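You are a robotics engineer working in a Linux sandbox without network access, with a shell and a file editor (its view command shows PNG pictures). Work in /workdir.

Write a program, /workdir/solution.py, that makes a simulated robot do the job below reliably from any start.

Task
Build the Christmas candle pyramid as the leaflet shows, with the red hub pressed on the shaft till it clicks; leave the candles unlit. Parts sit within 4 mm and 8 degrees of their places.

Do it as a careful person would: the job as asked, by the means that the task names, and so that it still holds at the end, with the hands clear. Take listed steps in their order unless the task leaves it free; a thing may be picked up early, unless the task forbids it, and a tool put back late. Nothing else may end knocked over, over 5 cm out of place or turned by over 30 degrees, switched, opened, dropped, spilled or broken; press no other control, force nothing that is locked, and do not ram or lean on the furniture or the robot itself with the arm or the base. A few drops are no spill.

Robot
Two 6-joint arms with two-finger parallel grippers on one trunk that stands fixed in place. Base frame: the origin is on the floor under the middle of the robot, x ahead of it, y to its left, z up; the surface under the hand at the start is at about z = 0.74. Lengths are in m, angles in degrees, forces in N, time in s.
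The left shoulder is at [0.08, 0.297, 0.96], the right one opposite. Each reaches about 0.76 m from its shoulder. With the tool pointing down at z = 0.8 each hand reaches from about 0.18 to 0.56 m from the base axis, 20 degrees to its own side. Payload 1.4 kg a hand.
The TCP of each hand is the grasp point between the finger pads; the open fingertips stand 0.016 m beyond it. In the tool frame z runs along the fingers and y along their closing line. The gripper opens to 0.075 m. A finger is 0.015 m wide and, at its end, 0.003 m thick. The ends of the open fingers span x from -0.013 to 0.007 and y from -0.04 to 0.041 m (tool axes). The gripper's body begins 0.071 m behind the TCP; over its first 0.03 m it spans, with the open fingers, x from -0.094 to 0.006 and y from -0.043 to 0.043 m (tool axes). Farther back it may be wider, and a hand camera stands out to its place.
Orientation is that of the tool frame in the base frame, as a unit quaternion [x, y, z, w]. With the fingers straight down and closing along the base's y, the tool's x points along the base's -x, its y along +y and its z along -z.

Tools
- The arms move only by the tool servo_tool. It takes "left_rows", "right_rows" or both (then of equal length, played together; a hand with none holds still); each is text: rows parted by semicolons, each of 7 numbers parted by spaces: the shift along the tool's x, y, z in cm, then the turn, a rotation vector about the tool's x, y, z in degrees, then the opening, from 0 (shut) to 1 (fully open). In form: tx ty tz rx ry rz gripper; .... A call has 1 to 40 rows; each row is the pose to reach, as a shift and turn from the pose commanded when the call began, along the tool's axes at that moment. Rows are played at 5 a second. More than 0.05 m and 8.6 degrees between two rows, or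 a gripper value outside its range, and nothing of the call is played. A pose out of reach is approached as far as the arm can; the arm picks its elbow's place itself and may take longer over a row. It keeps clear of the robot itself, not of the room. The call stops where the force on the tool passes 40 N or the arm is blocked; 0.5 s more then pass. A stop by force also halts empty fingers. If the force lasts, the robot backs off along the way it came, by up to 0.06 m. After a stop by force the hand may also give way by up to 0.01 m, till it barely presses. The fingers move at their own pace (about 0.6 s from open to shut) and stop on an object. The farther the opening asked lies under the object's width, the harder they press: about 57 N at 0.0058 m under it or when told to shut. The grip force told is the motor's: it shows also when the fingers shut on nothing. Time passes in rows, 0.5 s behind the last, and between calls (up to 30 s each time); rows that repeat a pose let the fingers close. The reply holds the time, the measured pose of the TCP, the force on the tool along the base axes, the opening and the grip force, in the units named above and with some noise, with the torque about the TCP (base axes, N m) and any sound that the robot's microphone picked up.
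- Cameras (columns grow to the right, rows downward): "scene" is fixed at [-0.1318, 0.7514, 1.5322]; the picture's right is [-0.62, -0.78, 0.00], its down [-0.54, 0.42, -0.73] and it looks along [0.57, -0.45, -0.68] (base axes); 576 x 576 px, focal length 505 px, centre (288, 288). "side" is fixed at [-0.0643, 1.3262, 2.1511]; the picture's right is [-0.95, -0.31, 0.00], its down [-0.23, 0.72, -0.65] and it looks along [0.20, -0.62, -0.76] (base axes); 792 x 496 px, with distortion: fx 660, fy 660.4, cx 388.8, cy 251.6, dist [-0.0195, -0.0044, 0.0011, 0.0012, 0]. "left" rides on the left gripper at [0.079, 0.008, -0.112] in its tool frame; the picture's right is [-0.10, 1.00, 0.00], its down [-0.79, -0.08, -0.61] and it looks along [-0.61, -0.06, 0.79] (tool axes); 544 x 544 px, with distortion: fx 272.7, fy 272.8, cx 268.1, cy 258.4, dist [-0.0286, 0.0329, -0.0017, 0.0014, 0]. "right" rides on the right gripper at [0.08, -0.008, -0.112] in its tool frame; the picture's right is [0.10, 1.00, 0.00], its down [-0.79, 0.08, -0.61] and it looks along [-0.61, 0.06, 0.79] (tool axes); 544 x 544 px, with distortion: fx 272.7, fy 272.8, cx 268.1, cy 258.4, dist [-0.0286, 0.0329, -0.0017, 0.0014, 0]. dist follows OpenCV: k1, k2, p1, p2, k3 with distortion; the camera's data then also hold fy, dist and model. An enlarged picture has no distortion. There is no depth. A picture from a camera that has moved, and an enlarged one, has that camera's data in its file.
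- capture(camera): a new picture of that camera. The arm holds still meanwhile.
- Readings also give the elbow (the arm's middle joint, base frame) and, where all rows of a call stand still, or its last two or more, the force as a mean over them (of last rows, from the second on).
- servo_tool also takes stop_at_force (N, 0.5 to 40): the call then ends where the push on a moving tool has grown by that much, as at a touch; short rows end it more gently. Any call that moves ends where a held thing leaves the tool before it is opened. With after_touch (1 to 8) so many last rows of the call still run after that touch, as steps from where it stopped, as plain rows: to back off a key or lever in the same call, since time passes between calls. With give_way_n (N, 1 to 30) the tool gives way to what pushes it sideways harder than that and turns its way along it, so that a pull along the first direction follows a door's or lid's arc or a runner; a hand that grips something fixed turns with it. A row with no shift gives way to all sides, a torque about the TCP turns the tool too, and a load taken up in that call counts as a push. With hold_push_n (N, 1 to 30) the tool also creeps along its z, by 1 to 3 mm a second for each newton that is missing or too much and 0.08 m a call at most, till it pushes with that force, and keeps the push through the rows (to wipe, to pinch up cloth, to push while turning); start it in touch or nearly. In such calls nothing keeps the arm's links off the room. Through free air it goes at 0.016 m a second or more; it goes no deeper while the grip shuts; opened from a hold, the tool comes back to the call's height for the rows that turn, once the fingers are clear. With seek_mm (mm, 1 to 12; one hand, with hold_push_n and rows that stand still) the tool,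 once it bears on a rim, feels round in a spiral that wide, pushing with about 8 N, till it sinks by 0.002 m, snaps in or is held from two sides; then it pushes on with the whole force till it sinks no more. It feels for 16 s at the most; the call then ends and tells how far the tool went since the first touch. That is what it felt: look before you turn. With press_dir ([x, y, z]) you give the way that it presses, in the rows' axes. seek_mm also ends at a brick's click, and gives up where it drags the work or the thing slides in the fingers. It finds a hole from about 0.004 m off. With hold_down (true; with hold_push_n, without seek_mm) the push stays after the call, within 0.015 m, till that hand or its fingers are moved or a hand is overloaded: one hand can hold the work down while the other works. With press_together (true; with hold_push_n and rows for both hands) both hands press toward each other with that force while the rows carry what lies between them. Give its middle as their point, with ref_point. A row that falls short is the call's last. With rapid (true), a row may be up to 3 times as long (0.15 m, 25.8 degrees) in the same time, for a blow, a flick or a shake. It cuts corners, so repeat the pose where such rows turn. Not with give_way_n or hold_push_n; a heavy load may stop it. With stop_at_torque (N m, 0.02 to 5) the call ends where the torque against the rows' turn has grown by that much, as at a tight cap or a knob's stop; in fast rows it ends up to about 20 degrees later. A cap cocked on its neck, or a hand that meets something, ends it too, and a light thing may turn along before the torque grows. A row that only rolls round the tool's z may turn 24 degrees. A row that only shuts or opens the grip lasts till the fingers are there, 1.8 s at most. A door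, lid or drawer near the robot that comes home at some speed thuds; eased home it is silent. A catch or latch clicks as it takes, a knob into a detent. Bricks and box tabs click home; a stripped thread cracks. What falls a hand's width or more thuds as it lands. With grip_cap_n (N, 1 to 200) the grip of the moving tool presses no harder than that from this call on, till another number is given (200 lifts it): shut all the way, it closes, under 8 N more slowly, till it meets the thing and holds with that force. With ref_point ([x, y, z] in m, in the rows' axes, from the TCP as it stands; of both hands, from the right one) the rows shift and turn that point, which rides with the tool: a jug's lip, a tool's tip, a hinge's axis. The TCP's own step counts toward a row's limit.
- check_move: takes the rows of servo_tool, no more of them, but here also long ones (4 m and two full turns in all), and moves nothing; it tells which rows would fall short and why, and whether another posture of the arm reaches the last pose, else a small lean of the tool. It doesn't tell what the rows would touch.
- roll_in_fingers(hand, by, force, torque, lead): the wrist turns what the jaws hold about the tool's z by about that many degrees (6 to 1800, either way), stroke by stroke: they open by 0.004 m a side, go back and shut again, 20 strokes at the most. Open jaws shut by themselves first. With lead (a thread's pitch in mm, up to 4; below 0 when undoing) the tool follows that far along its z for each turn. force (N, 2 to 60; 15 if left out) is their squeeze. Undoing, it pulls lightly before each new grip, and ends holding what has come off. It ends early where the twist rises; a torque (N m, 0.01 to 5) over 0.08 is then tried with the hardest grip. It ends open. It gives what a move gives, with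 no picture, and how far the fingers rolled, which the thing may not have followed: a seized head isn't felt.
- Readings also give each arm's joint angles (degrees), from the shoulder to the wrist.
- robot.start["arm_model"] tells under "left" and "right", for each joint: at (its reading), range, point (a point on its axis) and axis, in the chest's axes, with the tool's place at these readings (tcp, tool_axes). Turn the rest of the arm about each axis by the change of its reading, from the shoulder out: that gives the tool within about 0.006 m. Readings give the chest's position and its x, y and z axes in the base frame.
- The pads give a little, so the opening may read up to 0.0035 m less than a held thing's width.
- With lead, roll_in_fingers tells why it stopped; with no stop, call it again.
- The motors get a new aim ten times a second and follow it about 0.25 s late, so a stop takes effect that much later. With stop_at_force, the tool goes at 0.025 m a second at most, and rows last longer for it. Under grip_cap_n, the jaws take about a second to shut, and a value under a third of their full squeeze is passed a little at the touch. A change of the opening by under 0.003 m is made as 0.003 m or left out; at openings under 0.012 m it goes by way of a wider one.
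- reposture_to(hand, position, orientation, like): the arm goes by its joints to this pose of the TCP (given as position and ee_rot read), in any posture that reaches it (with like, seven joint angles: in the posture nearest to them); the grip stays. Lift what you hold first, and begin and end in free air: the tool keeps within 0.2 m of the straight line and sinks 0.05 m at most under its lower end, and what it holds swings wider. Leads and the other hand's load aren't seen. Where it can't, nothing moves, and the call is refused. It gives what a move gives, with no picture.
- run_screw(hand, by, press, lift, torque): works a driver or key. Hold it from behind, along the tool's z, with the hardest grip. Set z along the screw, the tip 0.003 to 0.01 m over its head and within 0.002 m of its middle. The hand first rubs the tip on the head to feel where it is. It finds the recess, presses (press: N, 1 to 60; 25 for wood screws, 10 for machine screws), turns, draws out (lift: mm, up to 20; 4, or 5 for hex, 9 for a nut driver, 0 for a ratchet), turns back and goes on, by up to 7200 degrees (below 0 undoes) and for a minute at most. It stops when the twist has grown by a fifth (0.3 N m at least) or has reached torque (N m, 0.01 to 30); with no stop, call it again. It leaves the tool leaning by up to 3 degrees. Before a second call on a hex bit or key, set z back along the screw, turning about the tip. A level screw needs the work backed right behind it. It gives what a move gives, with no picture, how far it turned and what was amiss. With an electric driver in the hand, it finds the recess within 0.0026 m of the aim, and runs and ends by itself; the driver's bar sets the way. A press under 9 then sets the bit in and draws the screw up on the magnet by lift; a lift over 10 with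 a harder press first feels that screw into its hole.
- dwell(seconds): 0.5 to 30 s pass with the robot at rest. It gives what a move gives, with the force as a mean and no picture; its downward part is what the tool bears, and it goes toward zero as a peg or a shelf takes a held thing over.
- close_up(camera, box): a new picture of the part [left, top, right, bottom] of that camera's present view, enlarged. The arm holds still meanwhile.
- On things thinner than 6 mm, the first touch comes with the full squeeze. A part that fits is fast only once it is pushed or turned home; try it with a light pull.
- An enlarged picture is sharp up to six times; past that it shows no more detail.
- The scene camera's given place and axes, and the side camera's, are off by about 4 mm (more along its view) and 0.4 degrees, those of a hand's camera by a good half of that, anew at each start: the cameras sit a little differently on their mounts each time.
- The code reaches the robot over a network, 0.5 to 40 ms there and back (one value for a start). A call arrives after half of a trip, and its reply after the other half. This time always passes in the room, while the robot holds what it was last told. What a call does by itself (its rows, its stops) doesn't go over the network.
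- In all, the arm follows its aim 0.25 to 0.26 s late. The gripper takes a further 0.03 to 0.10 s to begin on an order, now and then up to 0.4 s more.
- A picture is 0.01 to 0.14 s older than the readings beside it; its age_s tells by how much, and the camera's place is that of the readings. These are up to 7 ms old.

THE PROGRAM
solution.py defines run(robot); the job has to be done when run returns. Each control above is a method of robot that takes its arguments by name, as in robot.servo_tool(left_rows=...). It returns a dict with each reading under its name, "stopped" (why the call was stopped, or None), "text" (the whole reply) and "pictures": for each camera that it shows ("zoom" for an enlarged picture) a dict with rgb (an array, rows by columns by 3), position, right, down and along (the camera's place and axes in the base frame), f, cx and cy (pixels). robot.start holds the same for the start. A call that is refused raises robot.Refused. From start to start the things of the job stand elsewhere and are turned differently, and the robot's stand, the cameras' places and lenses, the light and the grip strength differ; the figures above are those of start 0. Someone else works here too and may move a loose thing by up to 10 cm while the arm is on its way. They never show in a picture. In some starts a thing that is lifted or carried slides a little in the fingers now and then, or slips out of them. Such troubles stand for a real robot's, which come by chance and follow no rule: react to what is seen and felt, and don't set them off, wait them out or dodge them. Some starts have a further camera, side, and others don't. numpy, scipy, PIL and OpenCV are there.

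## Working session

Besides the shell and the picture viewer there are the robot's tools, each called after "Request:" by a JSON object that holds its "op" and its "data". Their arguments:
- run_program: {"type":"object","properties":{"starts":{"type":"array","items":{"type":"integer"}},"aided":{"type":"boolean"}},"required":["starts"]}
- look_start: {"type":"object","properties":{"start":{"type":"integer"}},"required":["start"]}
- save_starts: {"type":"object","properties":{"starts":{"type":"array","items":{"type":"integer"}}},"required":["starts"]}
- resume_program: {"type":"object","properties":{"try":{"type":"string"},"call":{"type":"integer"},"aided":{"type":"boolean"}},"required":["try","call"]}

Start 0 reads:
time_s: 0.0
left_position: [0.2995, 0.2595, 0.9922]
left_ee_rot: [0.003, 1.0, 0.002, 0.004]
left_contact_force: [-0.9, -0.1, 0.4]
left_wrist_torque: [-0.02, -0.02, -0.02]
left_gripper_width: 0.075
left_grip_force: 0.1
left_joint angles: [8.3, 2.8, 0.0, 98.9, 77.9, 90.2, 8.0]
left_elbow: [0.0928, 0.2951, 1.224]
right_position: [0.2727, -0.0052, 0.9698]
right_ee_rot: [-0.002, 1.0, 0.004, -0.002]
right_contact_force: [-1.0, -0.1, -0.6]
right_wrist_torque: [0.02, 0.03, 0.02]
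right_gripper_width: 0.075
right_grip_force: 0.0
right_joint angles: [48.8, 26.6, 0.0, 74.0, 79.2, 89.6, 48.6]
right_elbow: [0.151, -0.196, 1.1959]
chest position: [0.0001, 0.0, 0.9598]
chest axes: [[1.0, -0.0004, 0.0], [0.0004, 1.0, 0.0], [0.0, 0.0, 1.0]]
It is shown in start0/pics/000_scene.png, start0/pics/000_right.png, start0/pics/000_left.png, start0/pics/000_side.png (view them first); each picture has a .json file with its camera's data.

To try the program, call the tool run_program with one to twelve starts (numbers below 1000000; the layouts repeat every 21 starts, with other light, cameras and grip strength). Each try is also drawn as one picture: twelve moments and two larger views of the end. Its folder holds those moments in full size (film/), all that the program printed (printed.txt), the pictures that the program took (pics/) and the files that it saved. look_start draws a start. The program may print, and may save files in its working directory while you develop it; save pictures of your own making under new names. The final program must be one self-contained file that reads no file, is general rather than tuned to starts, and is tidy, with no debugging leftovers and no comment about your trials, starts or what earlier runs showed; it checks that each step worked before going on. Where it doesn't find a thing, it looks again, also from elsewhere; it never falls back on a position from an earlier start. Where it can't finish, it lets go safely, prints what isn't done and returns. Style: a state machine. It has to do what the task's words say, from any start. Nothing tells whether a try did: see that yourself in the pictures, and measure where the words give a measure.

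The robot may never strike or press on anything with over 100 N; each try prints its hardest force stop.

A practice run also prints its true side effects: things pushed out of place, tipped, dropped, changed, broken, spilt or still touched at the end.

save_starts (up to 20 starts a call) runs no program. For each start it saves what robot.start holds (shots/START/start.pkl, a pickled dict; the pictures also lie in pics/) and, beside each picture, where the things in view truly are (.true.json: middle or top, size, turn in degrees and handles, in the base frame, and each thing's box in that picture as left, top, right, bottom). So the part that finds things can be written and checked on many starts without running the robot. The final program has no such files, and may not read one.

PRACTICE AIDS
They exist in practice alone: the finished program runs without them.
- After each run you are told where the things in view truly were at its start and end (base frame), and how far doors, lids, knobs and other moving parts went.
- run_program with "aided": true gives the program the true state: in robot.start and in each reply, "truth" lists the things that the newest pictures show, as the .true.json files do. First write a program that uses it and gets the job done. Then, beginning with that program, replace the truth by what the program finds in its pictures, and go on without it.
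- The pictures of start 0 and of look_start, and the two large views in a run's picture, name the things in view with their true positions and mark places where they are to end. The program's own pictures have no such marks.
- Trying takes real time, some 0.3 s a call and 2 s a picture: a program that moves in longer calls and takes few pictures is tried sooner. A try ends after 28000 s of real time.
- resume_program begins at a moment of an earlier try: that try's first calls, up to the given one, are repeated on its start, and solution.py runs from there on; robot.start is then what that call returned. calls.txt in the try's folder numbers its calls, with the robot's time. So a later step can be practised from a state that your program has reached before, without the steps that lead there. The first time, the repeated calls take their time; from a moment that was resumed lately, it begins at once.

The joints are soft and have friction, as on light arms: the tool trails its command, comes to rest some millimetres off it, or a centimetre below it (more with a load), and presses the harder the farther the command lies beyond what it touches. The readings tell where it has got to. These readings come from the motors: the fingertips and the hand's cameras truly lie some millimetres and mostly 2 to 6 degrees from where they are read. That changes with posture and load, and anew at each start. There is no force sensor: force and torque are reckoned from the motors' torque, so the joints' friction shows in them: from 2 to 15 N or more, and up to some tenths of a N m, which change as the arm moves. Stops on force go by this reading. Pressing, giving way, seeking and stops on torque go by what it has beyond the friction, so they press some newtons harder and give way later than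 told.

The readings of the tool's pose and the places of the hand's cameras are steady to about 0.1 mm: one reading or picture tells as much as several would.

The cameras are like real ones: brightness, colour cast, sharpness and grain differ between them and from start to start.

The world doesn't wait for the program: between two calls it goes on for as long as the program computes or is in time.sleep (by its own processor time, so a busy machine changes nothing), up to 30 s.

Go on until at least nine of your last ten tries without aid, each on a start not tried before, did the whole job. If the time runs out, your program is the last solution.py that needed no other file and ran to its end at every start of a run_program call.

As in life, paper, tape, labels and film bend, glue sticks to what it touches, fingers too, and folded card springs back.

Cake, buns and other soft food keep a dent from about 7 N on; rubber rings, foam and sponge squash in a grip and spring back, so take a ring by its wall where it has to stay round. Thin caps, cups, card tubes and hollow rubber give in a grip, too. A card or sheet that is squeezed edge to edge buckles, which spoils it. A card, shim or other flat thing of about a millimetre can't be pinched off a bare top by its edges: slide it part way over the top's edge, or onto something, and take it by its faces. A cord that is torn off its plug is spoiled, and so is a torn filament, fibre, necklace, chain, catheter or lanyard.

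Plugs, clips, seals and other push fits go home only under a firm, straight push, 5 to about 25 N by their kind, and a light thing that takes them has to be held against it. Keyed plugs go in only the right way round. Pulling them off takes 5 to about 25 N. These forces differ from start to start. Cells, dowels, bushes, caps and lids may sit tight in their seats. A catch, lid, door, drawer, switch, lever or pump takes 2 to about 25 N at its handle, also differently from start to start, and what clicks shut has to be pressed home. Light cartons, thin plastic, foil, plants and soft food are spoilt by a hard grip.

```bash
cd /workdir; ls -laR . | head -60; nproc; free -g; python3 -c "import cv2, scipy, numpy; print(cv2.__version__, scipy.__version__, numpy.__version__)"
```

```text
.:
total 16
drwxr-xr-x  4 agent agent 4096 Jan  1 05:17 .
drwxr-xr-x 22 root  root  4096 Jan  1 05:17 ..
drwxr-xr-x  2 agent agent 4096 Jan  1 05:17 pics
drwxr-xr-x  3 agent agent 4096 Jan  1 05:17 start0

./pics:
total 8
drwxr-xr-x 2 agent agent 4096 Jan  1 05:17 .
drwxr-xr-x 4 agent agent 4096 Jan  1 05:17 ..

./start0:
total 12
drwxr-xr-x 3 agent agent 4096 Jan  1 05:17 .
drwxr-xr-x 4 agent agent 4096 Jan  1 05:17 ..
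drwxr-xr-x 2 agent agent 4096 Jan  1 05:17 pics

./start0/pics:
total 1864
drwxr-xr-x 2 agent agent   4096 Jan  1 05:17 .
drwxr-xr-x 3 agent agent   4096 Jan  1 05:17 ..
-rw-r--r-- 1 agent agent    278 Jan  1  1970 000_left.json
-rw-r--r-- 1 agent agent 441626 Jan  1  1970 000_left.png
-rw-r--r-- 1 agent agent    277 Jan  1  1970 000_right.json
-rw-r--r-- 1 agent agent 385362 Jan  1  1970 000_right.png
-rw-r--r-- 1 agent agent    200 Jan  1  1970 000_scene.json
-rw-r--r-- 1 agent agent 546597 Jan  1  1970 000_scene.png
-rw-r--r-- 1 agent agent    279 Jan  1  1970 000_side.json
-rw-r--r-- 1 agent agent 503146 Jan  1  1970 000_side.png
2
               total        used        free      shared  buff/cache   available
Mem:               3           0           3           0           0           3
Swap:              0           0           0
4.12.0 1.16.1 2.3.5
```

View /workdir/start0/pics/000_scene.png

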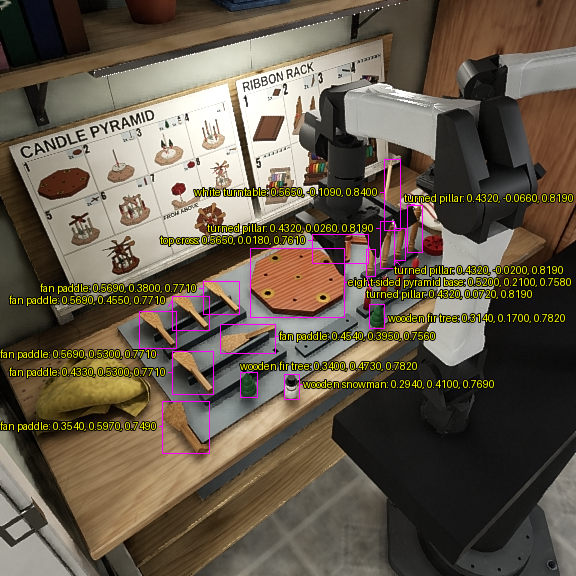

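View /workdir/start0/pics/000_right.png

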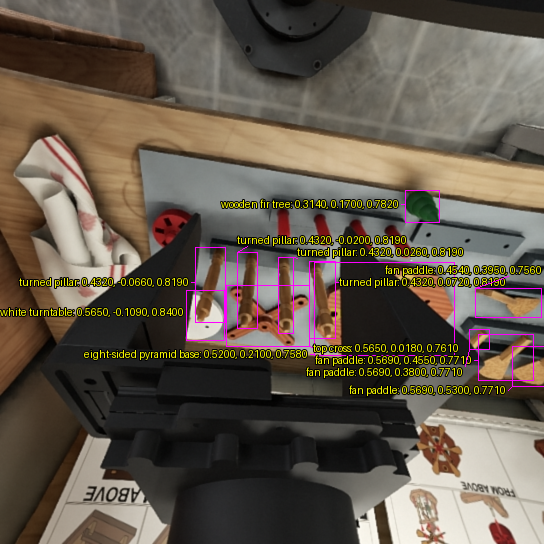

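View /workdir/start0/pics/000_left.png

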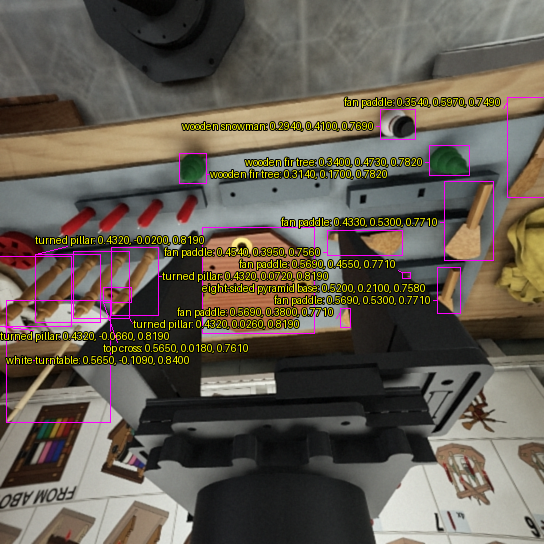

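View /workdir/start0/pics/000_side.png

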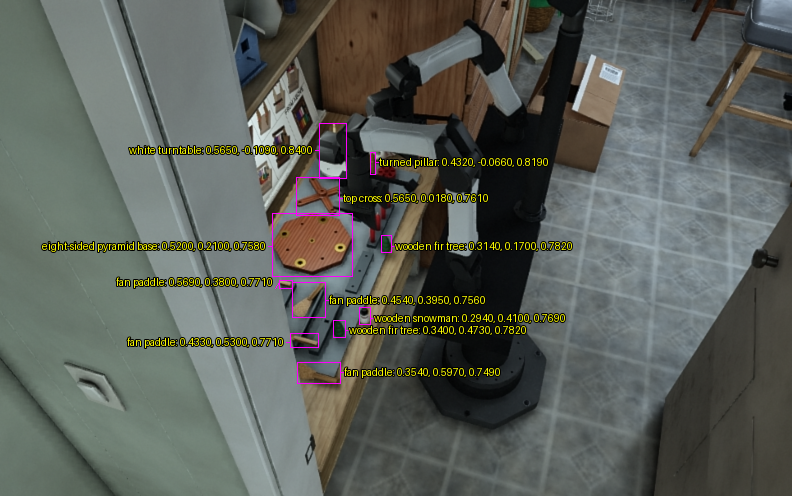

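Request:
{"op": "save_starts", "data": {"starts": [0,1,2,3,4,5,6,7,8,9,10,11,12,13,14,15,16,17,18,19]}}

```text
shots/0: start.pkl, pics/000_scene.true.json, pics/000_right.true.json, pics/000_left.true.json, pics/000_side.true.json
shots/1: start.pkl, pics/000_scene.true.json, pics/000_right.true.json, pics/000_left.true.json, pics/000_side.true.json
shots/2: start.pkl, pics/000_scene.true.json, pics/000_right.true.json, pics/000_left.true.json, pics/000_side.true.json
shots/3: start.pkl, pics/000_scene.true.json, pics/000_right.true.json, pics/000_left.true.json, pics/000_side.true.json
shots/4: start.pkl, pics/000_scene.true.json, pics/000_right.true.json, pics/000_left.true.json, pics/000_side.true.json
shots/5: start.pkl, pics/000_scene.true.json, pics/000_right.true.json, pics/000_left.true.json, pics/000_side.true.json
shots/6: start.pkl, pics/000_scene.true.json, pics/000_right.true.json, pics/000_left.true.json, pics/000_side.true.json
shots/7: start.pkl, pics/000_scene.true.json, pics/000_right.true.json, pics/000_left.true.json, pics/000_side.true.json
shots/8: start.pkl, pics/000_scene.true.json, pics/000_right.true.json, pics/000_left.true.json, pics/000_side.true.json
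shots/9: start.pkl, pics/000_scene.true.json, pics/000_right.true.json, pics/000_left.true.json, pics/000_side.true.json
shots/10: start.pkl, pics/000_scene.true.json, pics/000_right.true.json, pics/000_left.true.json, pics/000_side.true.json
shots/11: start.pkl, pics/000_scene.true.json, pics/000_right.true.json, pics/000_left.true.json, pics/000_side.true.json
shots/12: start.pkl, pics/000_scene.true.json, pics/000_right.true.json, pics/000_left.true.json, pics/000_side.true.json
shots/13: start.pkl, pics/000_scene.true.json, pics/000_right.true.json, pics/000_left.true.json, pics/000_side.true.json
shots/14: start.pkl, pics/000_scene.true.json, pics/000_right.true.json, pics/000_left.true.json, pics/000_side.true.json
shots/15: start.pkl, pics/000_scene.true.json, pics/000_right.true.json, pics/000_left.true.json, pics/000_side.true.json
shots/16: start.pkl, pics/000_scene.true.json, pics/000_right.true.json, pics/000_left.true.json, pics/000_side.true.json
shots/17: start.pkl, pics/000_scene.true.json, pics/000_right.true.json, pics/000_left.true.json, pics/000_side.true.json
shots/18: start.pkl, pics/000_scene.true.json, pics/000_right.true.json, pics/000_left.true.json, pics/000_side.true.json
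shots/19: start.pkl, pics/000_scene.true.json, pics/000_right.true.json, pics/000_left.true.json, pics/000_side.true.json
```

```bash
cd /workdir; cat start0/pics/*.json; ls -R shots | head -40; ls pics | head
```

```text
{"position": [0.2191, 0.2664, 1.1034], "right": [0.1031, 0.9947, 0.0042], "down": [0.7816, -0.0836, 0.6181], "along": [0.6151, -0.0605, -0.7861], "f": 272.7, "cx": 268.1, "cy": 258.4, "fy": 272.8, "dist": [-0.0286, 0.0329, -0.0017, 0.0014, 0], "model": "radial", "age_s": 0.046}{"position": [0.1927, -0.0149, 1.0821], "right": [-0.1003, 0.9949, 0.0084], "down": [0.7883, 0.0743, 0.6108], "along": [0.6071, 0.068, -0.7917], "f": 272.7, "cx": 268.1, "cy": 258.4, "fy": 272.8, "dist": [-0.0286, 0.0329, -0.0017, 0.0014, 0], "model": "radial", "age_s": 0.044}{"position": [-0.1318, 0.7514, 1.5322], "right": [-0.6213, -0.7836, 0.0], "down": [-0.5353, 0.4244, -0.7303], "along": [0.5723, -0.4537, -0.6831], "f": 505.0, "cx": 288.0, "cy": 288.0, "age_s": 0.073}{"position": [-0.0643, 1.3262, 2.1511], "right": [-0.9519, -0.3065, 0.0], "down": [-0.2316, 0.7193, -0.6549], "along": [0.2008, -0.6234, -0.7557], "f": 660.0, "cx": 388.8, "cy": 251.6, "fy": 660.4, "dist": [-0.0195, -0.0044, 0.0011, 0.0012, 0], "model": "radial", "age_s": 0.067}shots:
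0
1
10
11
12
13
14
15
16
17
18
19
2
3
4
5
6
7
8
9

shots/0:
pics
start.pkl

shots/0/pics:
000_left.json
000_left.png
000_left.true.json
000_right.json
000_right.png
000_right.true.json
000_scene.json
000_scene.png
000_scene.true.json
000_side.json
000_side.png
000_side.true.json
```

Request:
{"op": "save_starts", "data": {"starts": [20,21,22,23,24,25,26,27,28,29,30,31,32,33,34,35,36,37,38,39]}}

```text
shots/20: start.pkl, pics/000_scene.true.json, pics/000_right.true.json, pics/000_left.true.json, pics/000_side.true.json
shots/21: start.pkl, pics/000_scene.true.json, pics/000_right.true.json, pics/000_left.true.json, pics/000_side.true.json
shots/22: start.pkl, pics/000_scene.true.json, pics/000_right.true.json, pics/000_left.true.json, pics/000_side.true.json
shots/23: start.pkl, pics/000_scene.true.json, pics/000_right.true.json, pics/000_left.true.json, pics/000_side.true.json
shots/24: start.pkl, pics/000_scene.true.json, pics/000_right.true.json, pics/000_left.true.json, pics/000_side.true.json
shots/25: start.pkl, pics/000_scene.true.json, pics/000_right.true.json, pics/000_left.true.json, pics/000_side.true.json
shots/26: start.pkl, pics/000_scene.true.json, pics/000_right.true.json, pics/000_left.true.json, pics/000_side.true.json
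shots/27: start.pkl, pics/000_scene.true.json, pics/000_right.true.json, pics/000_left.true.json, pics/000_side.true.json
shots/28: start.pkl, pics/000_scene.true.json, pics/000_right.true.json, pics/000_left.true.json, pics/000_side.true.json
shots/29: start.pkl, pics/000_scene.true.json, pics/000_right.true.json, pics/000_left.true.json, pics/000_side.true.json
shots/30: start.pkl, pics/000_scene.true.json, pics/000_right.true.json, pics/000_left.true.json, pics/000_side.true.json
shots/31: start.pkl, pics/000_scene.true.json, pics/000_right.true.json, pics/000_left.true.json, pics/000_side.true.json
shots/32: start.pkl, pics/000_scene.true.json, pics/000_right.true.json, pics/000_left.true.json, pics/000_side.true.json
shots/33: start.pkl, pics/000_scene.true.json, pics/000_right.true.json, pics/000_left.true.json, pics/000_side.true.json
shots/34: start.pkl, pics/000_scene.true.json, pics/000_right.true.json, pics/000_left.true.json, pics/000_side.true.json
shots/35: start.pkl, pics/000_scene.true.json, pics/000_right.true.json, pics/000_left.true.json, pics/000_side.true.json
shots/36: start.pkl, pics/000_scene.true.json, pics/000_right.true.json, pics/000_left.true.json, pics/000_side.true.json
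shots/37: start.pkl, pics/000_scene.true.json, pics/000_right.true.json, pics/000_left.true.json, pics/000_side.true.json
shots/38: start.pkl, pics/000_scene.true.json, pics/000_right.true.json, pics/000_left.true.json, pics/000_side.true.json
shots/39: start.pkl, pics/000_scene.true.json, pics/000_right.true.json, pics/000_left.true.json, pics/000_side.true.json
```

```bash
cd /workdir; cat shots/0/pics/000_scene.true.json; echo; python3 -c "
import pickle
d=pickle.load(open('shots/0/start.pkl','rb'))
for k,v in d.items():
    if k=='pictures':
        for c,p in v.items(): print(c,{a:(b if a!='rgb' else b.shape) for a,b in p.items()})
    else: print(k,repr(v))
"
```

```text
{"time_s": 0.0, "things": [{"name": "eight-sided pyramid base", "centre": [0.52, 0.21, 0.758], "size": [0.206, 0.206, 0.018], "yaw": -90.0, "tilt": 0, "foot_top_z": [0.749, 0.767], "box": [250, 248, 344, 317]}, {"name": "white turntable", "centre": [0.565, -0.109, 0.84], "size": [0.112, 0.112, 0.18], "yaw": -90.0, "tilt": 0, "foot_top_z": [0.75, 0.93], "box": [384, 159, 400, 230]}, {"name": "wooden snowman", "centre": [0.294, 0.41, 0.769], "size": [0.028, 0.028, 0.059], "yaw": 92.0, "tilt": 0, "foot_top_z": [0.74, 0.799], "box": [284, 374, 299, 399]}, {"name": "wooden fir tree", "centre": [0.34, 0.473, 0.782], "size": [0.03, 0.03, 0.067], "yaw": 13.0, "tilt": 0, "foot_top_z": [0.749, 0.816], "box": [240, 372, 257, 397]}, {"name": "wooden fir tree", "centre": [0.314, 0.17, 0.782], "size": [0.03, 0.03, 0.067], "yaw": 150.0, "tilt": 0, "foot_top_z": [0.749, 0.816], "box": [369, 304, 384, 328]}, {"name": "turned pillar", "centre": [0.432, 0.072, 0.819], "size": [0.016, 0.016, 0.137], "yaw": -90.0, "tilt": 0, "foot_top_z": [0.751, 0.888], "box": [366, 249, 375, 276]}, {"name": "turned pillar", "centre":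 [0.432, 0.026, 0.819], "size": [0.016, 0.016, 0.137], "yaw": -90.0, "tilt": 0, "foot_top_z": [0.751, 0.888], "box": [380, 221, 394, 268]}, {"name": "turned pillar", "centre": [0.432, -0.02, 0.819], "size": [0.016, 0.016, 0.137], "yaw": -90.0, "tilt": 0, "foot_top_z": [0.751, 0.888], "box": [394, 228, 405, 260]}, {"name": "turned pillar", "centre": [0.432, -0.066, 0.819], "size": [0.016, 0.016, 0.137], "yaw": -90.0, "tilt": 0, "foot_top_z": [0.751, 0.888], "box": [407, 205, 422, 252]}, {"name": "top cross", "centre": [0.565, 0.018, 0.761], "size": [0.128, 0.128, 0.024], "yaw": -90.0, "tilt": 0, "foot_top_z": [0.749, 0.773], "box": [312, 234, 368, 263]}, {"name": "fan paddle", "centre": [0.433, 0.53, 0.771], "size": [0.038, 0.116, 0.03], "yaw": -90.0, "tilt": 0, "foot_top_z": [0.756, 0.786], "box": [172, 351, 213, 394]}, {"name": "fan paddle", "centre": [0.354, 0.597, 0.749], "size": [0.038, 0.116, 0.03], "yaw": -87.0, "tilt": 49, "foot_top_z": [0.72, 0.777], "box": [162, 401, 209, 453]}, {"name": "fan paddle", "centre": [0.454, 0.395, 0.756], "size": [0.038, 0.116, 0.03], "yaw": -12.0, "tilt": 36, "foot_top_z": [0.725, 0.787], "box": [220, 324, 275, 353]}, {"name": "fan paddle", "centre": [0.569, 0.53, 0.771], "size": [0.038, 0.116, 0.03], "yaw": -90.0, "tilt": 0, "foot_top_z": [0.756, 0.786], "box": [139, 311, 176, 348]}, {"name": "fan paddle", "centre": [0.569, 0.455, 0.771], "size": [0.038, 0.116, 0.03], "yaw": -90.0, "tilt": 0, "foot_top_z": [0.756, 0.786], "box": [172, 296, 209, 330]}, {"name": "fan paddle", "centre": [0.569, 0.38, 0.771], "size": [0.038, 0.116, 0.03], "yaw": -90.0, "tilt": 0, "foot_top_z": [0.756, 0.786], "box": [203, 281, 239, 314]}]}
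stopped None
text 'time_s: 0.0\nleft_position: [0.2995, 0.2595, 0.9922]\nleft_ee_rot: [0.003, 1.0, 0.002, 0.004]\nleft_contact_force: [-0.9, -0.1, 0.4]\nleft_wrist_torque: [-0.02, -0.02, -0.02]\nleft_gripper_width: 0.075\nleft_grip_force: 0.1\nleft_joint angles: [8.3, 2.8, 0.0, 98.9, 77.9, 90.2, 8.0]\nleft_elbow: [0.0928, 0.2951, 1.224]\nright_position: [0.2727, -0.0052, 0.9698]\nright_ee_rot: [-0.002, 1.0, 0.004, -0.002]\nright_contact_force: [-1.0, -0.1, -0.6]\nright_wrist_torque: [0.02, 0.03, 0.02]\nright_gripper_width: 0.075\nright_grip_force: 0.0\nright_joint angles: [48.8, 26.6, 0.0, 74.0, 79.2, 89.6, 48.6]\nright_elbow: [0.151, -0.196, 1.1959]\nchest position: [0.0001, 0.0, 0.9598]\nchest axes: [[1.0, -0.0004, 0.0], [0.0004, 1.0, 0.0], [0.0, 0.0, 1.0]]'
time_s 0.0
left_position [0.2995, 0.2595, 0.9922]
left_ee_rot [0.003, 1.0, 0.002, 0.004]
left_contact_force [-0.9, -0.1, 0.4]
left_wrist_torque [-0.02, -0.02, -0.02]
left_gripper_width 0.075
left_grip_force 0.1
left_joint angles [8.3, 2.8, 0.0, 98.9, 77.9, 90.2, 8.0]
left_elbow [0.0928, 0.2951, 1.224]
right_position [0.2727, -0.0052, 0.9698]
right_ee_rot [-0.002, 1.0, 0.004, -0.002]
right_contact_force [-1.0, -0.1, -0.6]
right_wrist_torque [0.02, 0.03, 0.02]
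right_gripper_width 0.075
right_grip_force 0.0
right_joint angles [48.8, 26.6, 0.0, 74.0, 79.2, 89.6, 48.6]
right_elbow [0.151, -0.196, 1.1959]
chest position [0.0001, 0.0, 0.9598]
chest axes [[1.0, -0.0004, 0.0], [0.0004, 1.0, 0.0], [0.0, 0.0, 1.0]]
scene {'position': array([-0.1318,  0.7514,  1.5322]), 'right': array([-0.6213, -0.7836,  0.    ]), 'down': array([-0.5353,  0.4244, -0.7303]), 'along': array([ 0.5723, -0.4537, -0.6831]), 'f': 505.0, 'cx': 288.0, 'cy': 288.0, 'age_s': 0.073, 'rgb': (576, 576, 3)}
right {'position': array([ 0.1927, -0.0149,  1.0821]), 'right': array([-0.1003,  0.9949,  0.0084]), 'down': array([0.7883, 0.0743, 0.6108]), 'along': array([ 0.6071,  0.068 , -0.7917]), 'f': 272.7, 'cx': 268.1, 'cy': 258.4, 'fy': 272.8, 'dist': array([-0.0286,  0.0329, -0.0017,  0.0014,  0.    ]), 'model': 'radial', 'age_s': 0.044, 'rgb': (544, 544, 3)}
left {'position': array([0.2191, 0.2664, 1.1034]), 'right': array([0.1031, 0.9947, 0.0042]), 'down': array([ 0.7816, -0.0836,  0.6181]), 'along': array([ 0.6151, -0.0605, -0.7861]), 'f': 272.7, 'cx': 268.1, 'cy': 258.4, 'fy': 272.8, 'dist': array([-0.0286,  0.0329, -0.0017,  0.0014,  0.    ]), 'model': 'radial', 'age_s': 0.046, 'rgb': (544, 544, 3)}
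side {'position': array([-0.0643,  1.3262,  2.1511]), 'right': array([-0.9519, -0.3065,  0.    ]), 'down': array([-0.2316,  0.7193, -0.6549]), 'along': array([ 0.2008, -0.6234, -0.7557]), 'f': 660.0, 'cx': 388.8, 'cy': 251.6, 'fy': 660.4, 'dist': array([-0.0195, -0.0044,  0.0011,  0.0012,  0.    ]), 'model': 'radial', 'age_s': 0.067, 'rgb': (496, 792, 3)}
arm_model {'left': {'at': [8.25, 2.78, 0.0, 98.93, 77.93, 90.22, 7.96], 'range': [[-148.0, 173.0], [-88.0, 118.0], [0.0, 0.0], [2.0, 175.0], [-88.0, 88.0], [2.0, 178.0], [-118.0, 118.0]], 'point': [[0.06, 0.3, -0.0409], [0.0798, 0.2971, 0.0], [0.0798, 0.2971, 0.0], [0.0925, 0.2953, 0.2637], [0.3419, 0.2591, 0.2727], [0.3815, 0.2534, 0.199], [0.3426, 0.2591, 0.1634]], 'axis': [[0.0, 0.0, -1.0], [0.1435, 0.9896, 0.0], [0.0, 0.0, 0.0], [0.1435, 0.9896, 0.0], [0.1435, 0.9896, 0.0], [0.9896, -0.1435, 0.0064], [-0.0069, -0.003, 1.0]], 'slides': [False, False, False, False, False, False, False], 'tcp': [0.2995, 0.2598, 0.0321], 'tool_axes': [[-1.0, 0.0051, -0.0069], [0.0051, 1.0, 0.003], [0.0069, 0.003, -1.0]]}, 'right': {'at': [48.78, 26.63, 0.0, 73.98, 79.15, 89.56, 48.59], 'range': [[-148.0, 173.0], [-88.0, 118.0], [0.0, 0.0], [2.0, 175.0], [-88.0, 88.0], [2.0, 178.0], [-118.0, 118.0]], 'point': [[0.06, -0.3, -0.0409], [0.0732, -0.2849, 0.0], [0.0732, -0.2849, 0.0], [0.1511, -0.1959, 0.236], [0.3171, -0.0065, 0.2498], [0.3433, 0.0235, 0.176], [0.3172, -0.006, 0.1405]], 'axis': [[0.0, 0.0, 1.0], [-0.7522, 0.6589, 0.0], [0.0, 0.0, 0.0], [-0.7522, 0.6589, 0.0], [-0.7522, 0.6589, 0.0], [-0.6589, -0.7522, -0.004], [-0.0031, 0.0081, -1.0]], 'slides': [False, False, False, False, False, False, False], 'tcp': [0.2728, -0.0051, 0.0097], 'tool_axes': [[-1.0, -0.0033, 0.0031], [-0.0033, 1.0, 0.0081], [-0.0031, 0.0081, -1.0]]}}
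```

```bash
cd /workdir; mkdir -p dev tmp; python3 -c "
from PIL import Image
import numpy as np
for k in range(3):
    im=Image.new('RGB',(576*3,576*2))
    for i in range(6):
        s=k*6+i
        im.paste(Image.open(f'shots/{s}/pics/000_scene.png'),(576*(i%3),576*(i//3)))
    im.save(f'tmp/sc{k}.png')
"
cat > dev/truths.py <<'E'
import json,glob,sys
def things(s):
    out=[]
    for f in glob.glob(f'/workdir/shots/{s}/pics/*.true.json'):
        for t in json.load(open(f))['things']:
            if not any(o['name']==t['name'] and o['centre']==t['centre'] for o in out): out.append(t)
    return sorted(out,key=lambda t:(t['name'],t['centre']))
if __name__=='__main__':
    for s in sys.argv[1:]:
        print('start',s)
        for t in things(s): print('  ',t['name'],t['centre'],t['size'],t['yaw'],t['tilt'],t['foot_top_z'], {k:v for k,v in t.items() if k not in('name','centre','size','yaw','tilt','foot_top_z','box')} or '')
E
python3 dev/truths.py 1 2 3
```

```text
start 1
   eight-sided pyramid base [0.47, 0.01, 0.758] [0.206, 0.206, 0.018] -90.0 0 [0.749, 0.767] 
   fan paddle [0.266, 0.163, 0.759] [0.038, 0.116, 0.03] -128.0 93 [0.726, 0.791] 
   fan paddle [0.383, 0.255, 0.771] [0.038, 0.116, 0.03] -90.0 0 [0.756, 0.786] 
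   fan paddle [0.383, 0.33, 0.771] [0.038, 0.116, 0.03] -90.0 0 [0.756, 0.786] 
   fan paddle [0.519, 0.18, 0.771] [0.038, 0.116, 0.03] -90.0 0 [0.756, 0.786] 
   fan paddle [0.519, 0.255, 0.771] [0.038, 0.116, 0.03] -90.0 0 [0.756, 0.786] 
   fan paddle [0.519, 0.33, 0.771] [0.038, 0.116, 0.03] -90.0 0 [0.756, 0.786] 
   top cross [0.515, -0.182, 0.761] [0.128, 0.128, 0.024] -90.0 0 [0.749, 0.773] 
   turned pillar [0.382, -0.266, 0.819] [0.016, 0.016, 0.137] -90.0 0 [0.751, 0.888] 
   turned pillar [0.382, -0.22, 0.819] [0.016, 0.016, 0.137] -90.0 0 [0.751, 0.888] 
   turned pillar [0.382, -0.174, 0.819] [0.016, 0.016, 0.137] -90.0 0 [0.751, 0.888] 
   turned pillar [0.382, -0.128, 0.819] [0.016, 0.016, 0.137] -90.0 0 [0.751, 0.888] 
   white turntable [0.515, -0.309, 0.84] [0.112, 0.112, 0.18] -90.0 0 [0.75, 0.93] 
   wooden fir tree [0.246, -0.11, 0.773] [0.03, 0.03, 0.067] 93.0 0 [0.74, 0.807] 
   wooden fir tree [0.291, 0.253, 0.782] [0.03, 0.03, 0.067] 111.0 0 [0.749, 0.816] 
   wooden snowman [0.364, 0.15, 0.778] [0.028, 0.028, 0.059] -140.0 0 [0.749, 0.808] 
start 2
   eight-sided pyramid base [0.526, 0.065, 0.758] [0.206, 0.206, 0.018] -89.0 0 [0.749, 0.767] 
   fan paddle [0.384, 0.391, 0.771] [0.038, 0.116, 0.03] -48.0 1 [0.756, 0.786] 
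   fan paddle [0.432, 0.307, 0.771] [0.038, 0.116, 0.03] -89.0 0 [0.756, 0.786] 
   fan paddle [0.434, 0.232, 0.771] [0.038, 0.116, 0.03] -89.0 0 [0.756, 0.786] 
   fan paddle [0.566, 0.386, 0.771] [0.038, 0.116, 0.03] -89.0 0 [0.756, 0.786] 
   fan paddle [0.568, 0.311, 0.771] [0.038, 0.116, 0.03] -89.0 0 [0.756, 0.786] 
   fan paddle [0.57, 0.236, 0.771] [0.038, 0.116, 0.03] -89.0 0 [0.756, 0.786] 
   top cross [0.576, -0.126, 0.761] [0.128, 0.128, 0.024] -89.0 0 [0.749, 0.773] 
   turned pillar [0.441, -0.076, 0.819] [0.016, 0.016, 0.137] -89.0 0 [0.751, 0.888] 
   turned pillar [0.442, -0.122, 0.819] [0.016, 0.016, 0.137] -89.0 0 [0.751, 0.888] 
   turned pillar [0.444, -0.168, 0.819] [0.016, 0.016, 0.137] -89.0 0 [0.751, 0.888] 
   turned pillar [0.445, -0.214, 0.819] [0.016, 0.016, 0.137] -89.0 0 [0.751, 0.888] 
   white turntable [0.579, -0.253, 0.84] [0.112, 0.112, 0.18] -89.0 0 [0.75, 0.93] 
   wooden fir tree [0.326, 0.004, 0.782] [0.03, 0.03, 0.067] -3.0 0 [0.749, 0.816] 
   wooden fir tree [0.362, 0.116, 0.785] [0.03, 0.03, 0.067] -22.0 0 [0.752, 0.819] 
   wooden snowman [0.289, 0.277, 0.769] [0.028, 0.028, 0.059] -111.0 0 [0.74, 0.799] 
start 3
   eight-sided pyramid base [0.566, 0.218, 0.758] [0.206, 0.206, 0.018] -90.0 0 [0.749, 0.767] 
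   fan paddle [0.351, 0.397, 0.751] [0.038, 0.116, 0.03] -171.0 32 [0.724, 0.778] 
   fan paddle [0.478, 0.387, 0.771] [0.038, 0.116, 0.03] -90.0 0 [0.756, 0.786] 
   fan paddle [0.478, 0.537, 0.771] [0.038, 0.116, 0.03] -90.0 0 [0.756, 0.786] 
   fan paddle [0.614, 0.388, 0.771] [0.038, 0.116, 0.03] -90.0 0 [0.756, 0.786] 
   fan paddle [0.614, 0.463, 0.771] [0.038, 0.116, 0.03] -90.0 0 [0.756, 0.786] 
   fan paddle [0.614, 0.538, 0.771] [0.038, 0.116, 0.03] -90.0 0 [0.756, 0.786] 
   top cross [0.612, 0.026, 0.761] [0.128, 0.128, 0.024] -90.0 0 [0.749, 0.773] 
   turned pillar [0.479, -0.059, 0.819] [0.016, 0.016, 0.137] -90.0 0 [0.751, 0.888] 
   turned pillar [0.479, -0.013, 0.819] [0.016, 0.016, 0.137] -90.0 0 [0.751, 0.888] 
   turned pillar [0.479, 0.033, 0.819] [0.016, 0.016, 0.137] -90.0 0 [0.751, 0.888] 
   turned pillar [0.479, 0.079, 0.819] [0.016, 0.016, 0.137] -90.0 0 [0.751, 0.888] 
   white turntable [0.612, -0.101, 0.84] [0.112, 0.112, 0.18] -90.0 0 [0.75, 0.93] 
   wooden fir tree [0.37, 0.534, 0.782] [0.03, 0.03, 0.067] -152.0 0 [0.749, 0.816] 
   wooden fir tree [0.377, -0.04, 0.782] [0.03, 0.03, 0.067] -35.0 0 [0.749, 0.816] 
   wooden snowman [0.508, 0.439, 0.778] [0.028, 0.028, 0.059] 148.0 0 [0.749, 0.808] 
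```

View /workdir/tmp/sc0.png

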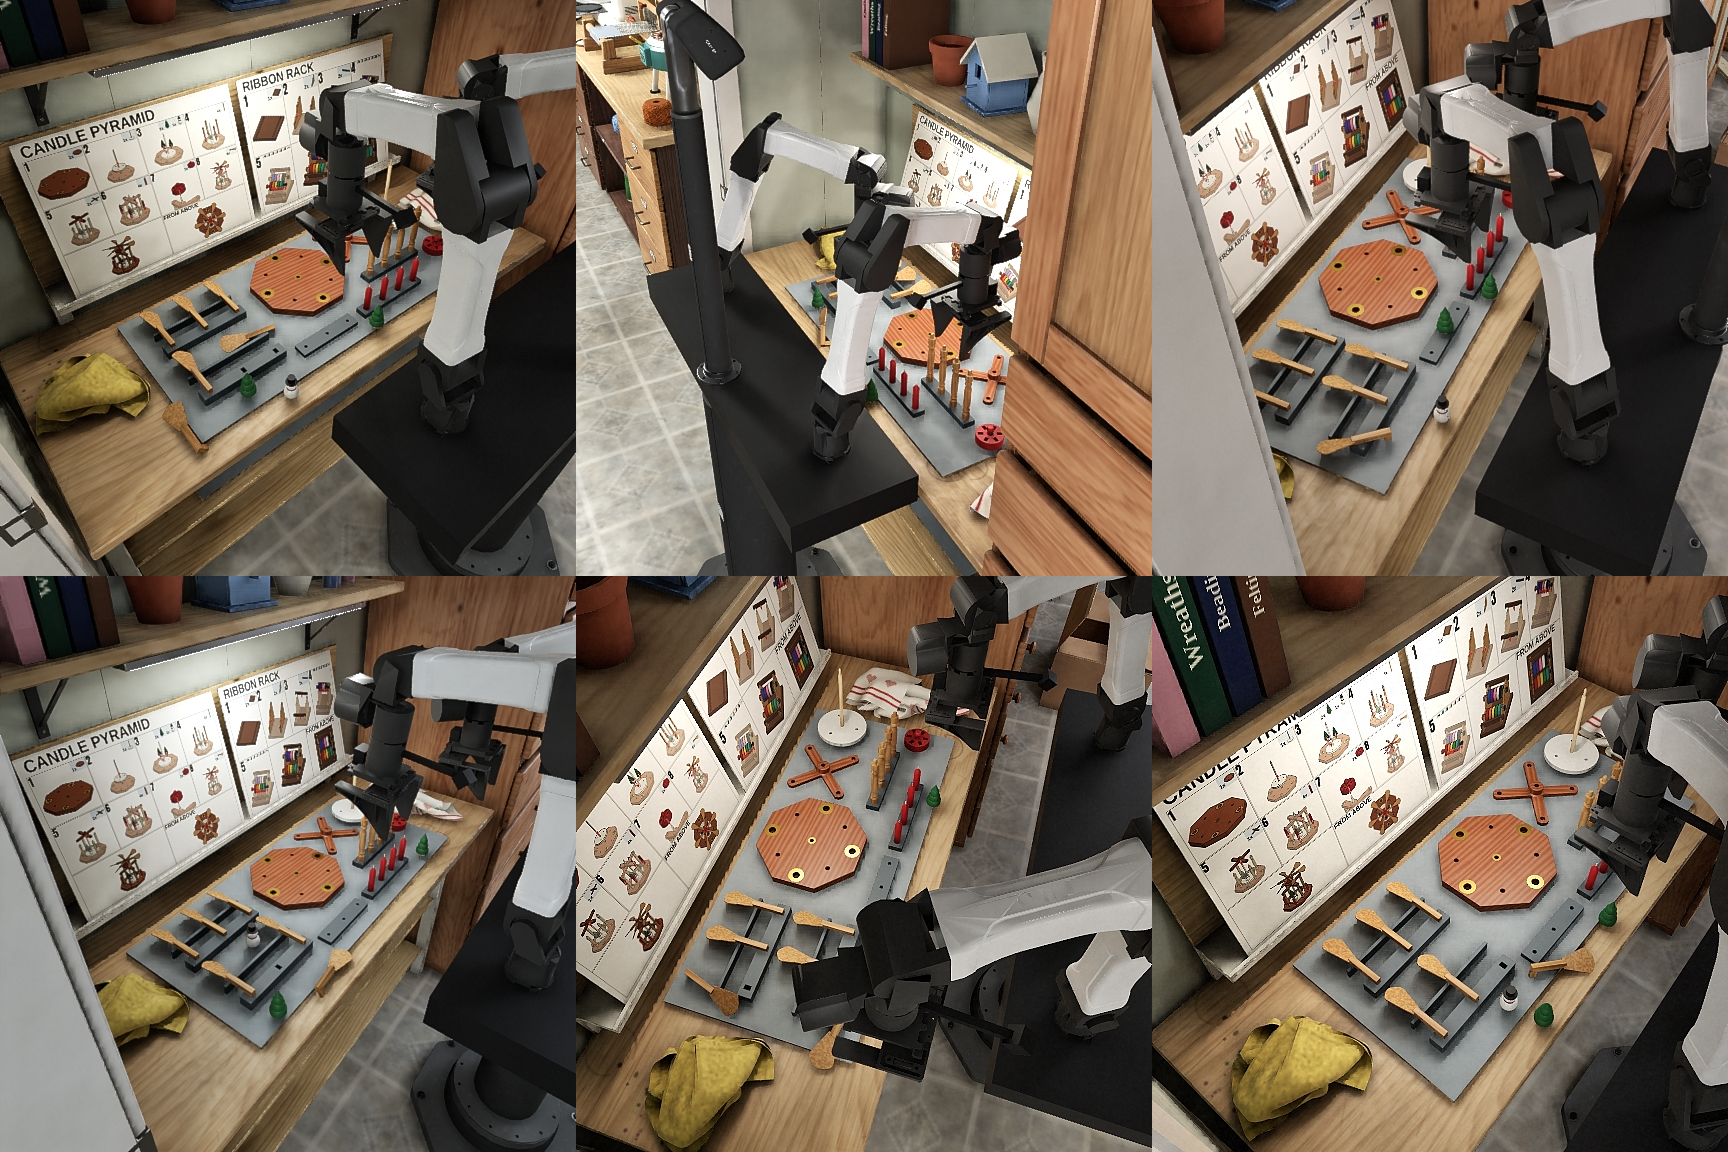

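View /workdir/tmp/sc1.png

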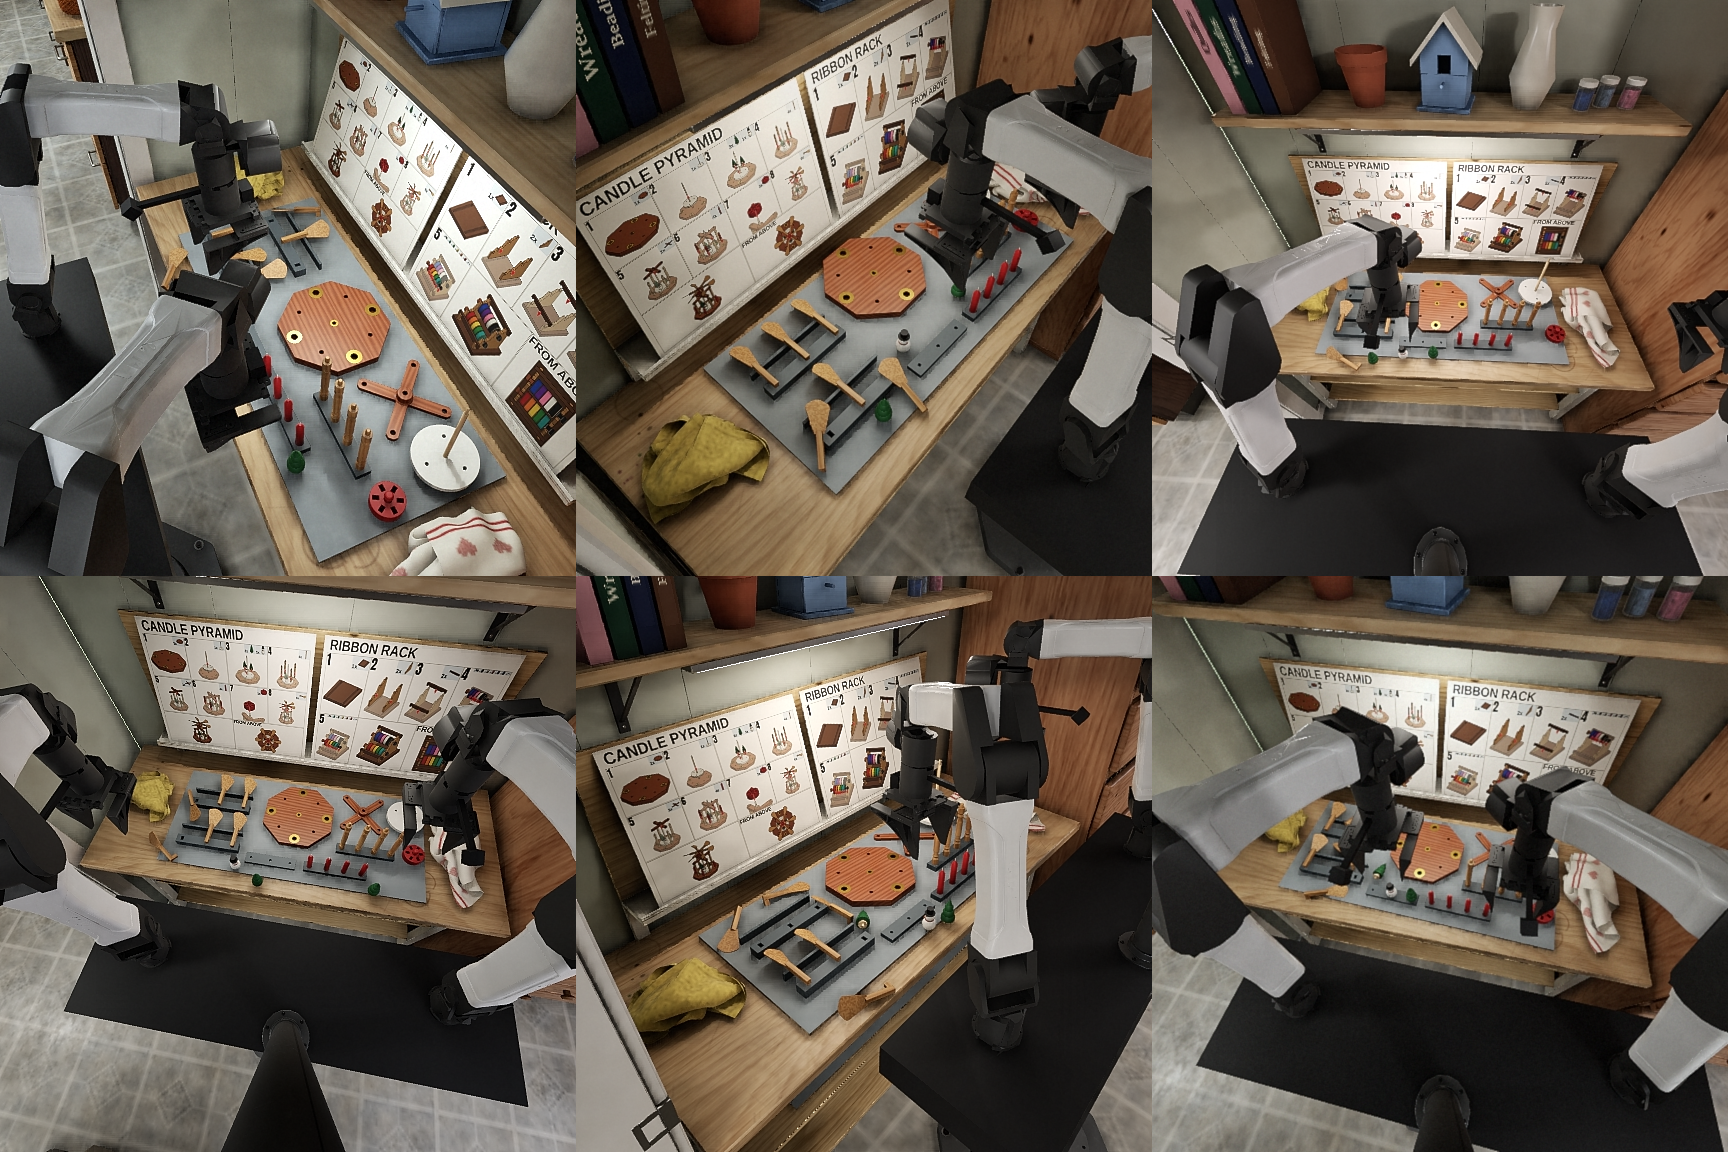

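View /workdir/tmp/sc2.png

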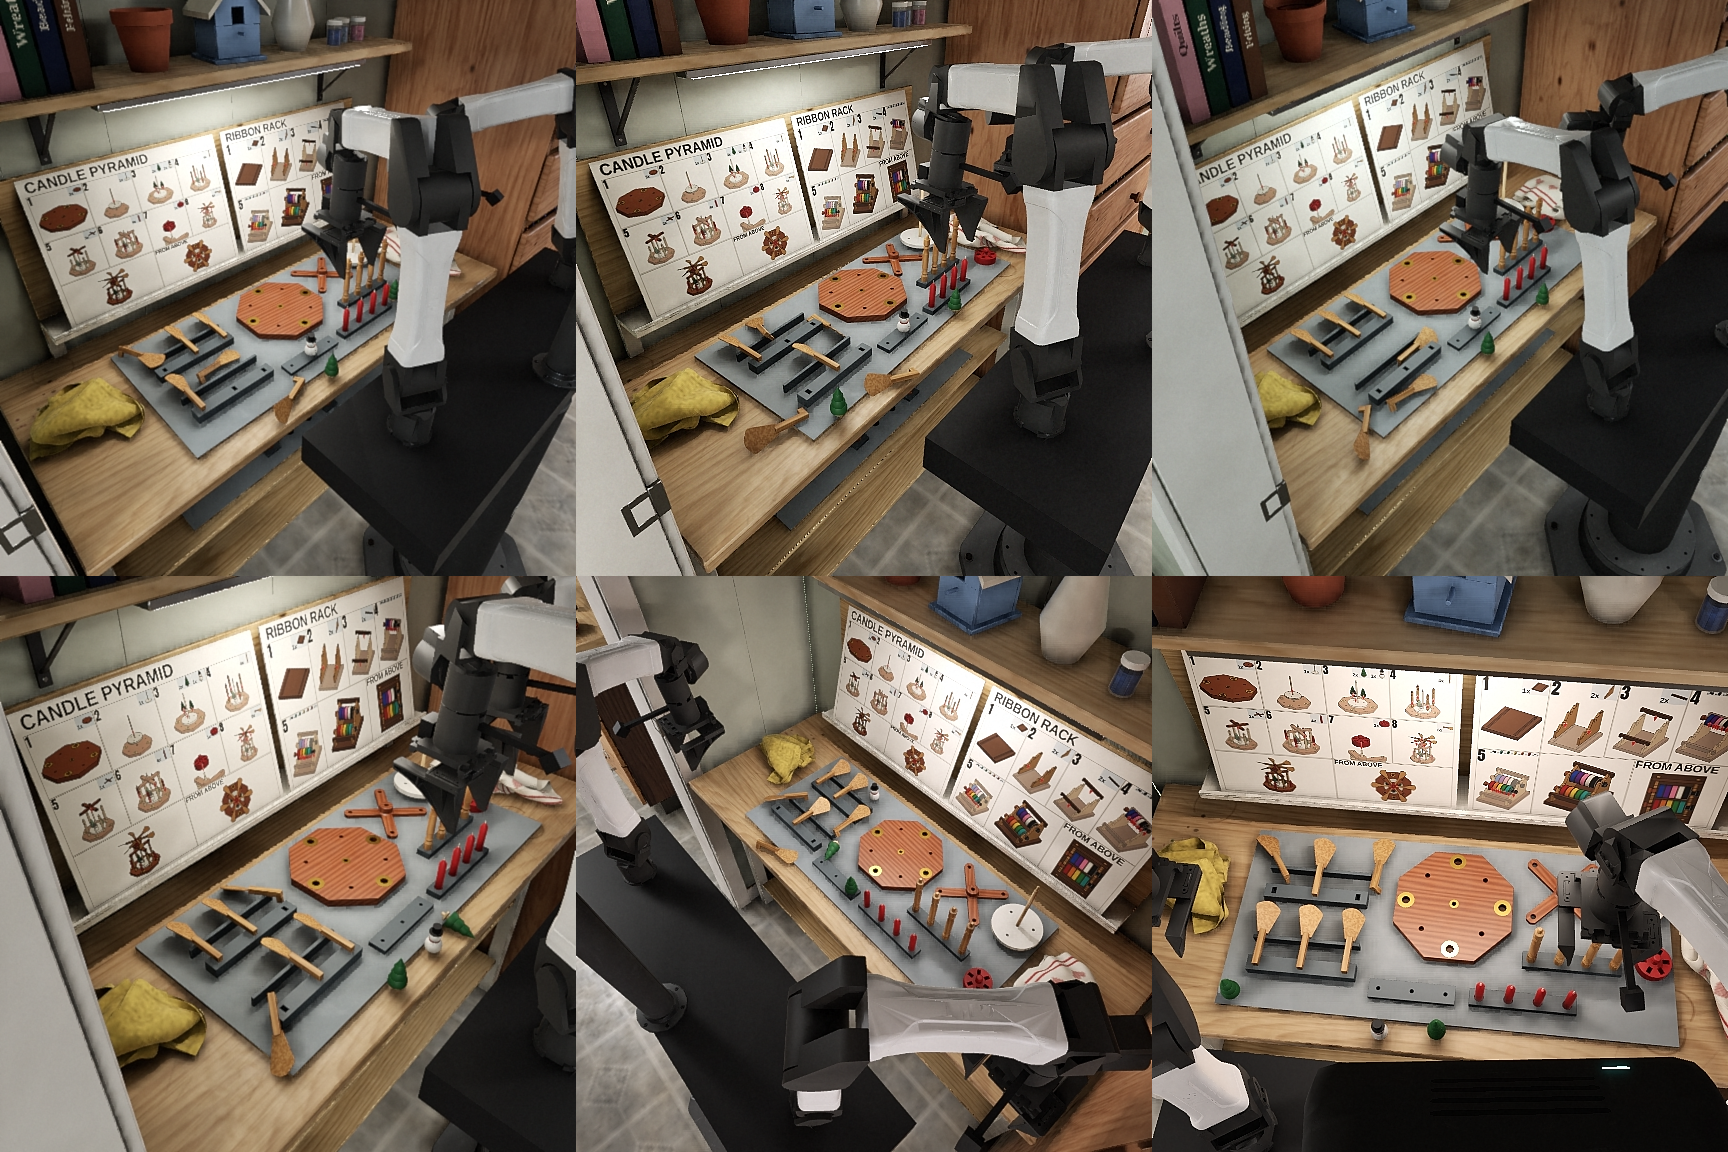

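Request:
{"op": "look_start", "data": {"start": 5}}

```text
time_s: 0.0
left_position: [0.2651, 0.0659, 0.9696]
left_ee_rot: [0.003, 1.0, -0.004, 0.0]
left_contact_force: [-0.7, 0.3, -1.0]
left_wrist_torque: [0.0, 0.01, 0.0]
left_gripper_width: 0.075
left_grip_force: 0.1
left_joint angles: [43.1, 15.0, 0.0, 90.0, 74.7, 89.6, 42.8]
left_elbow: [0.1251, 0.2402, 1.2148]
right_position: [0.3054, -0.1327, 0.9696]
right_ee_rot: [-0.003, 1.0, 0.002, -0.002]
right_contact_force: [0.0, 0.0, 0.1]
right_wrist_torque: [-0.01, 0.0, 0.0]
right_gripper_width: 0.075
right_grip_force: 0.0
right_joint angles: [29.9, 13.7, 0.0, 91.6, 74.8, 89.7, 29.6]
right_elbow: [0.1309, -0.2588, 1.217]
chest position: [-0.0001, -0.0001, 0.9601]
chest axes: [[1.0, -0.0004, 0.0], [0.0004, 1.0, 0.0], [0.0, 0.0, 1.0]]
pictures: runs/003_start5/pics/000_scene.png, runs/003_start5/pics/000_right.png, runs/003_start5/pics/000_left.png, runs/003_start5/pics/000_side.png
```

```bash
cd /workdir; cat > solution.py <<'E'
import sys, os, time
def run(robot):
    print(sys.version, os.getcwd(), os.listdir('.'), [m for m in dir(robot) if not m.startswith('_')])
    for box in ([130,30,330,200],[130,55,230,130],[220,55,320,130],[140,100,240,180],[220,100,320,180],[240,190,340,290],[330,195,430,295],[160,190,260,290]):
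        t=time.time()
        r=robot.close_up(camera='scene', box=box)
        p=r['pictures']['zoom']
        print(r['time_s'], time.time()-t, {k:(v if k!='rgb' else v.shape) for k,v in p.items()})
    print(r['text'])
E
```

```text
(no output)
```

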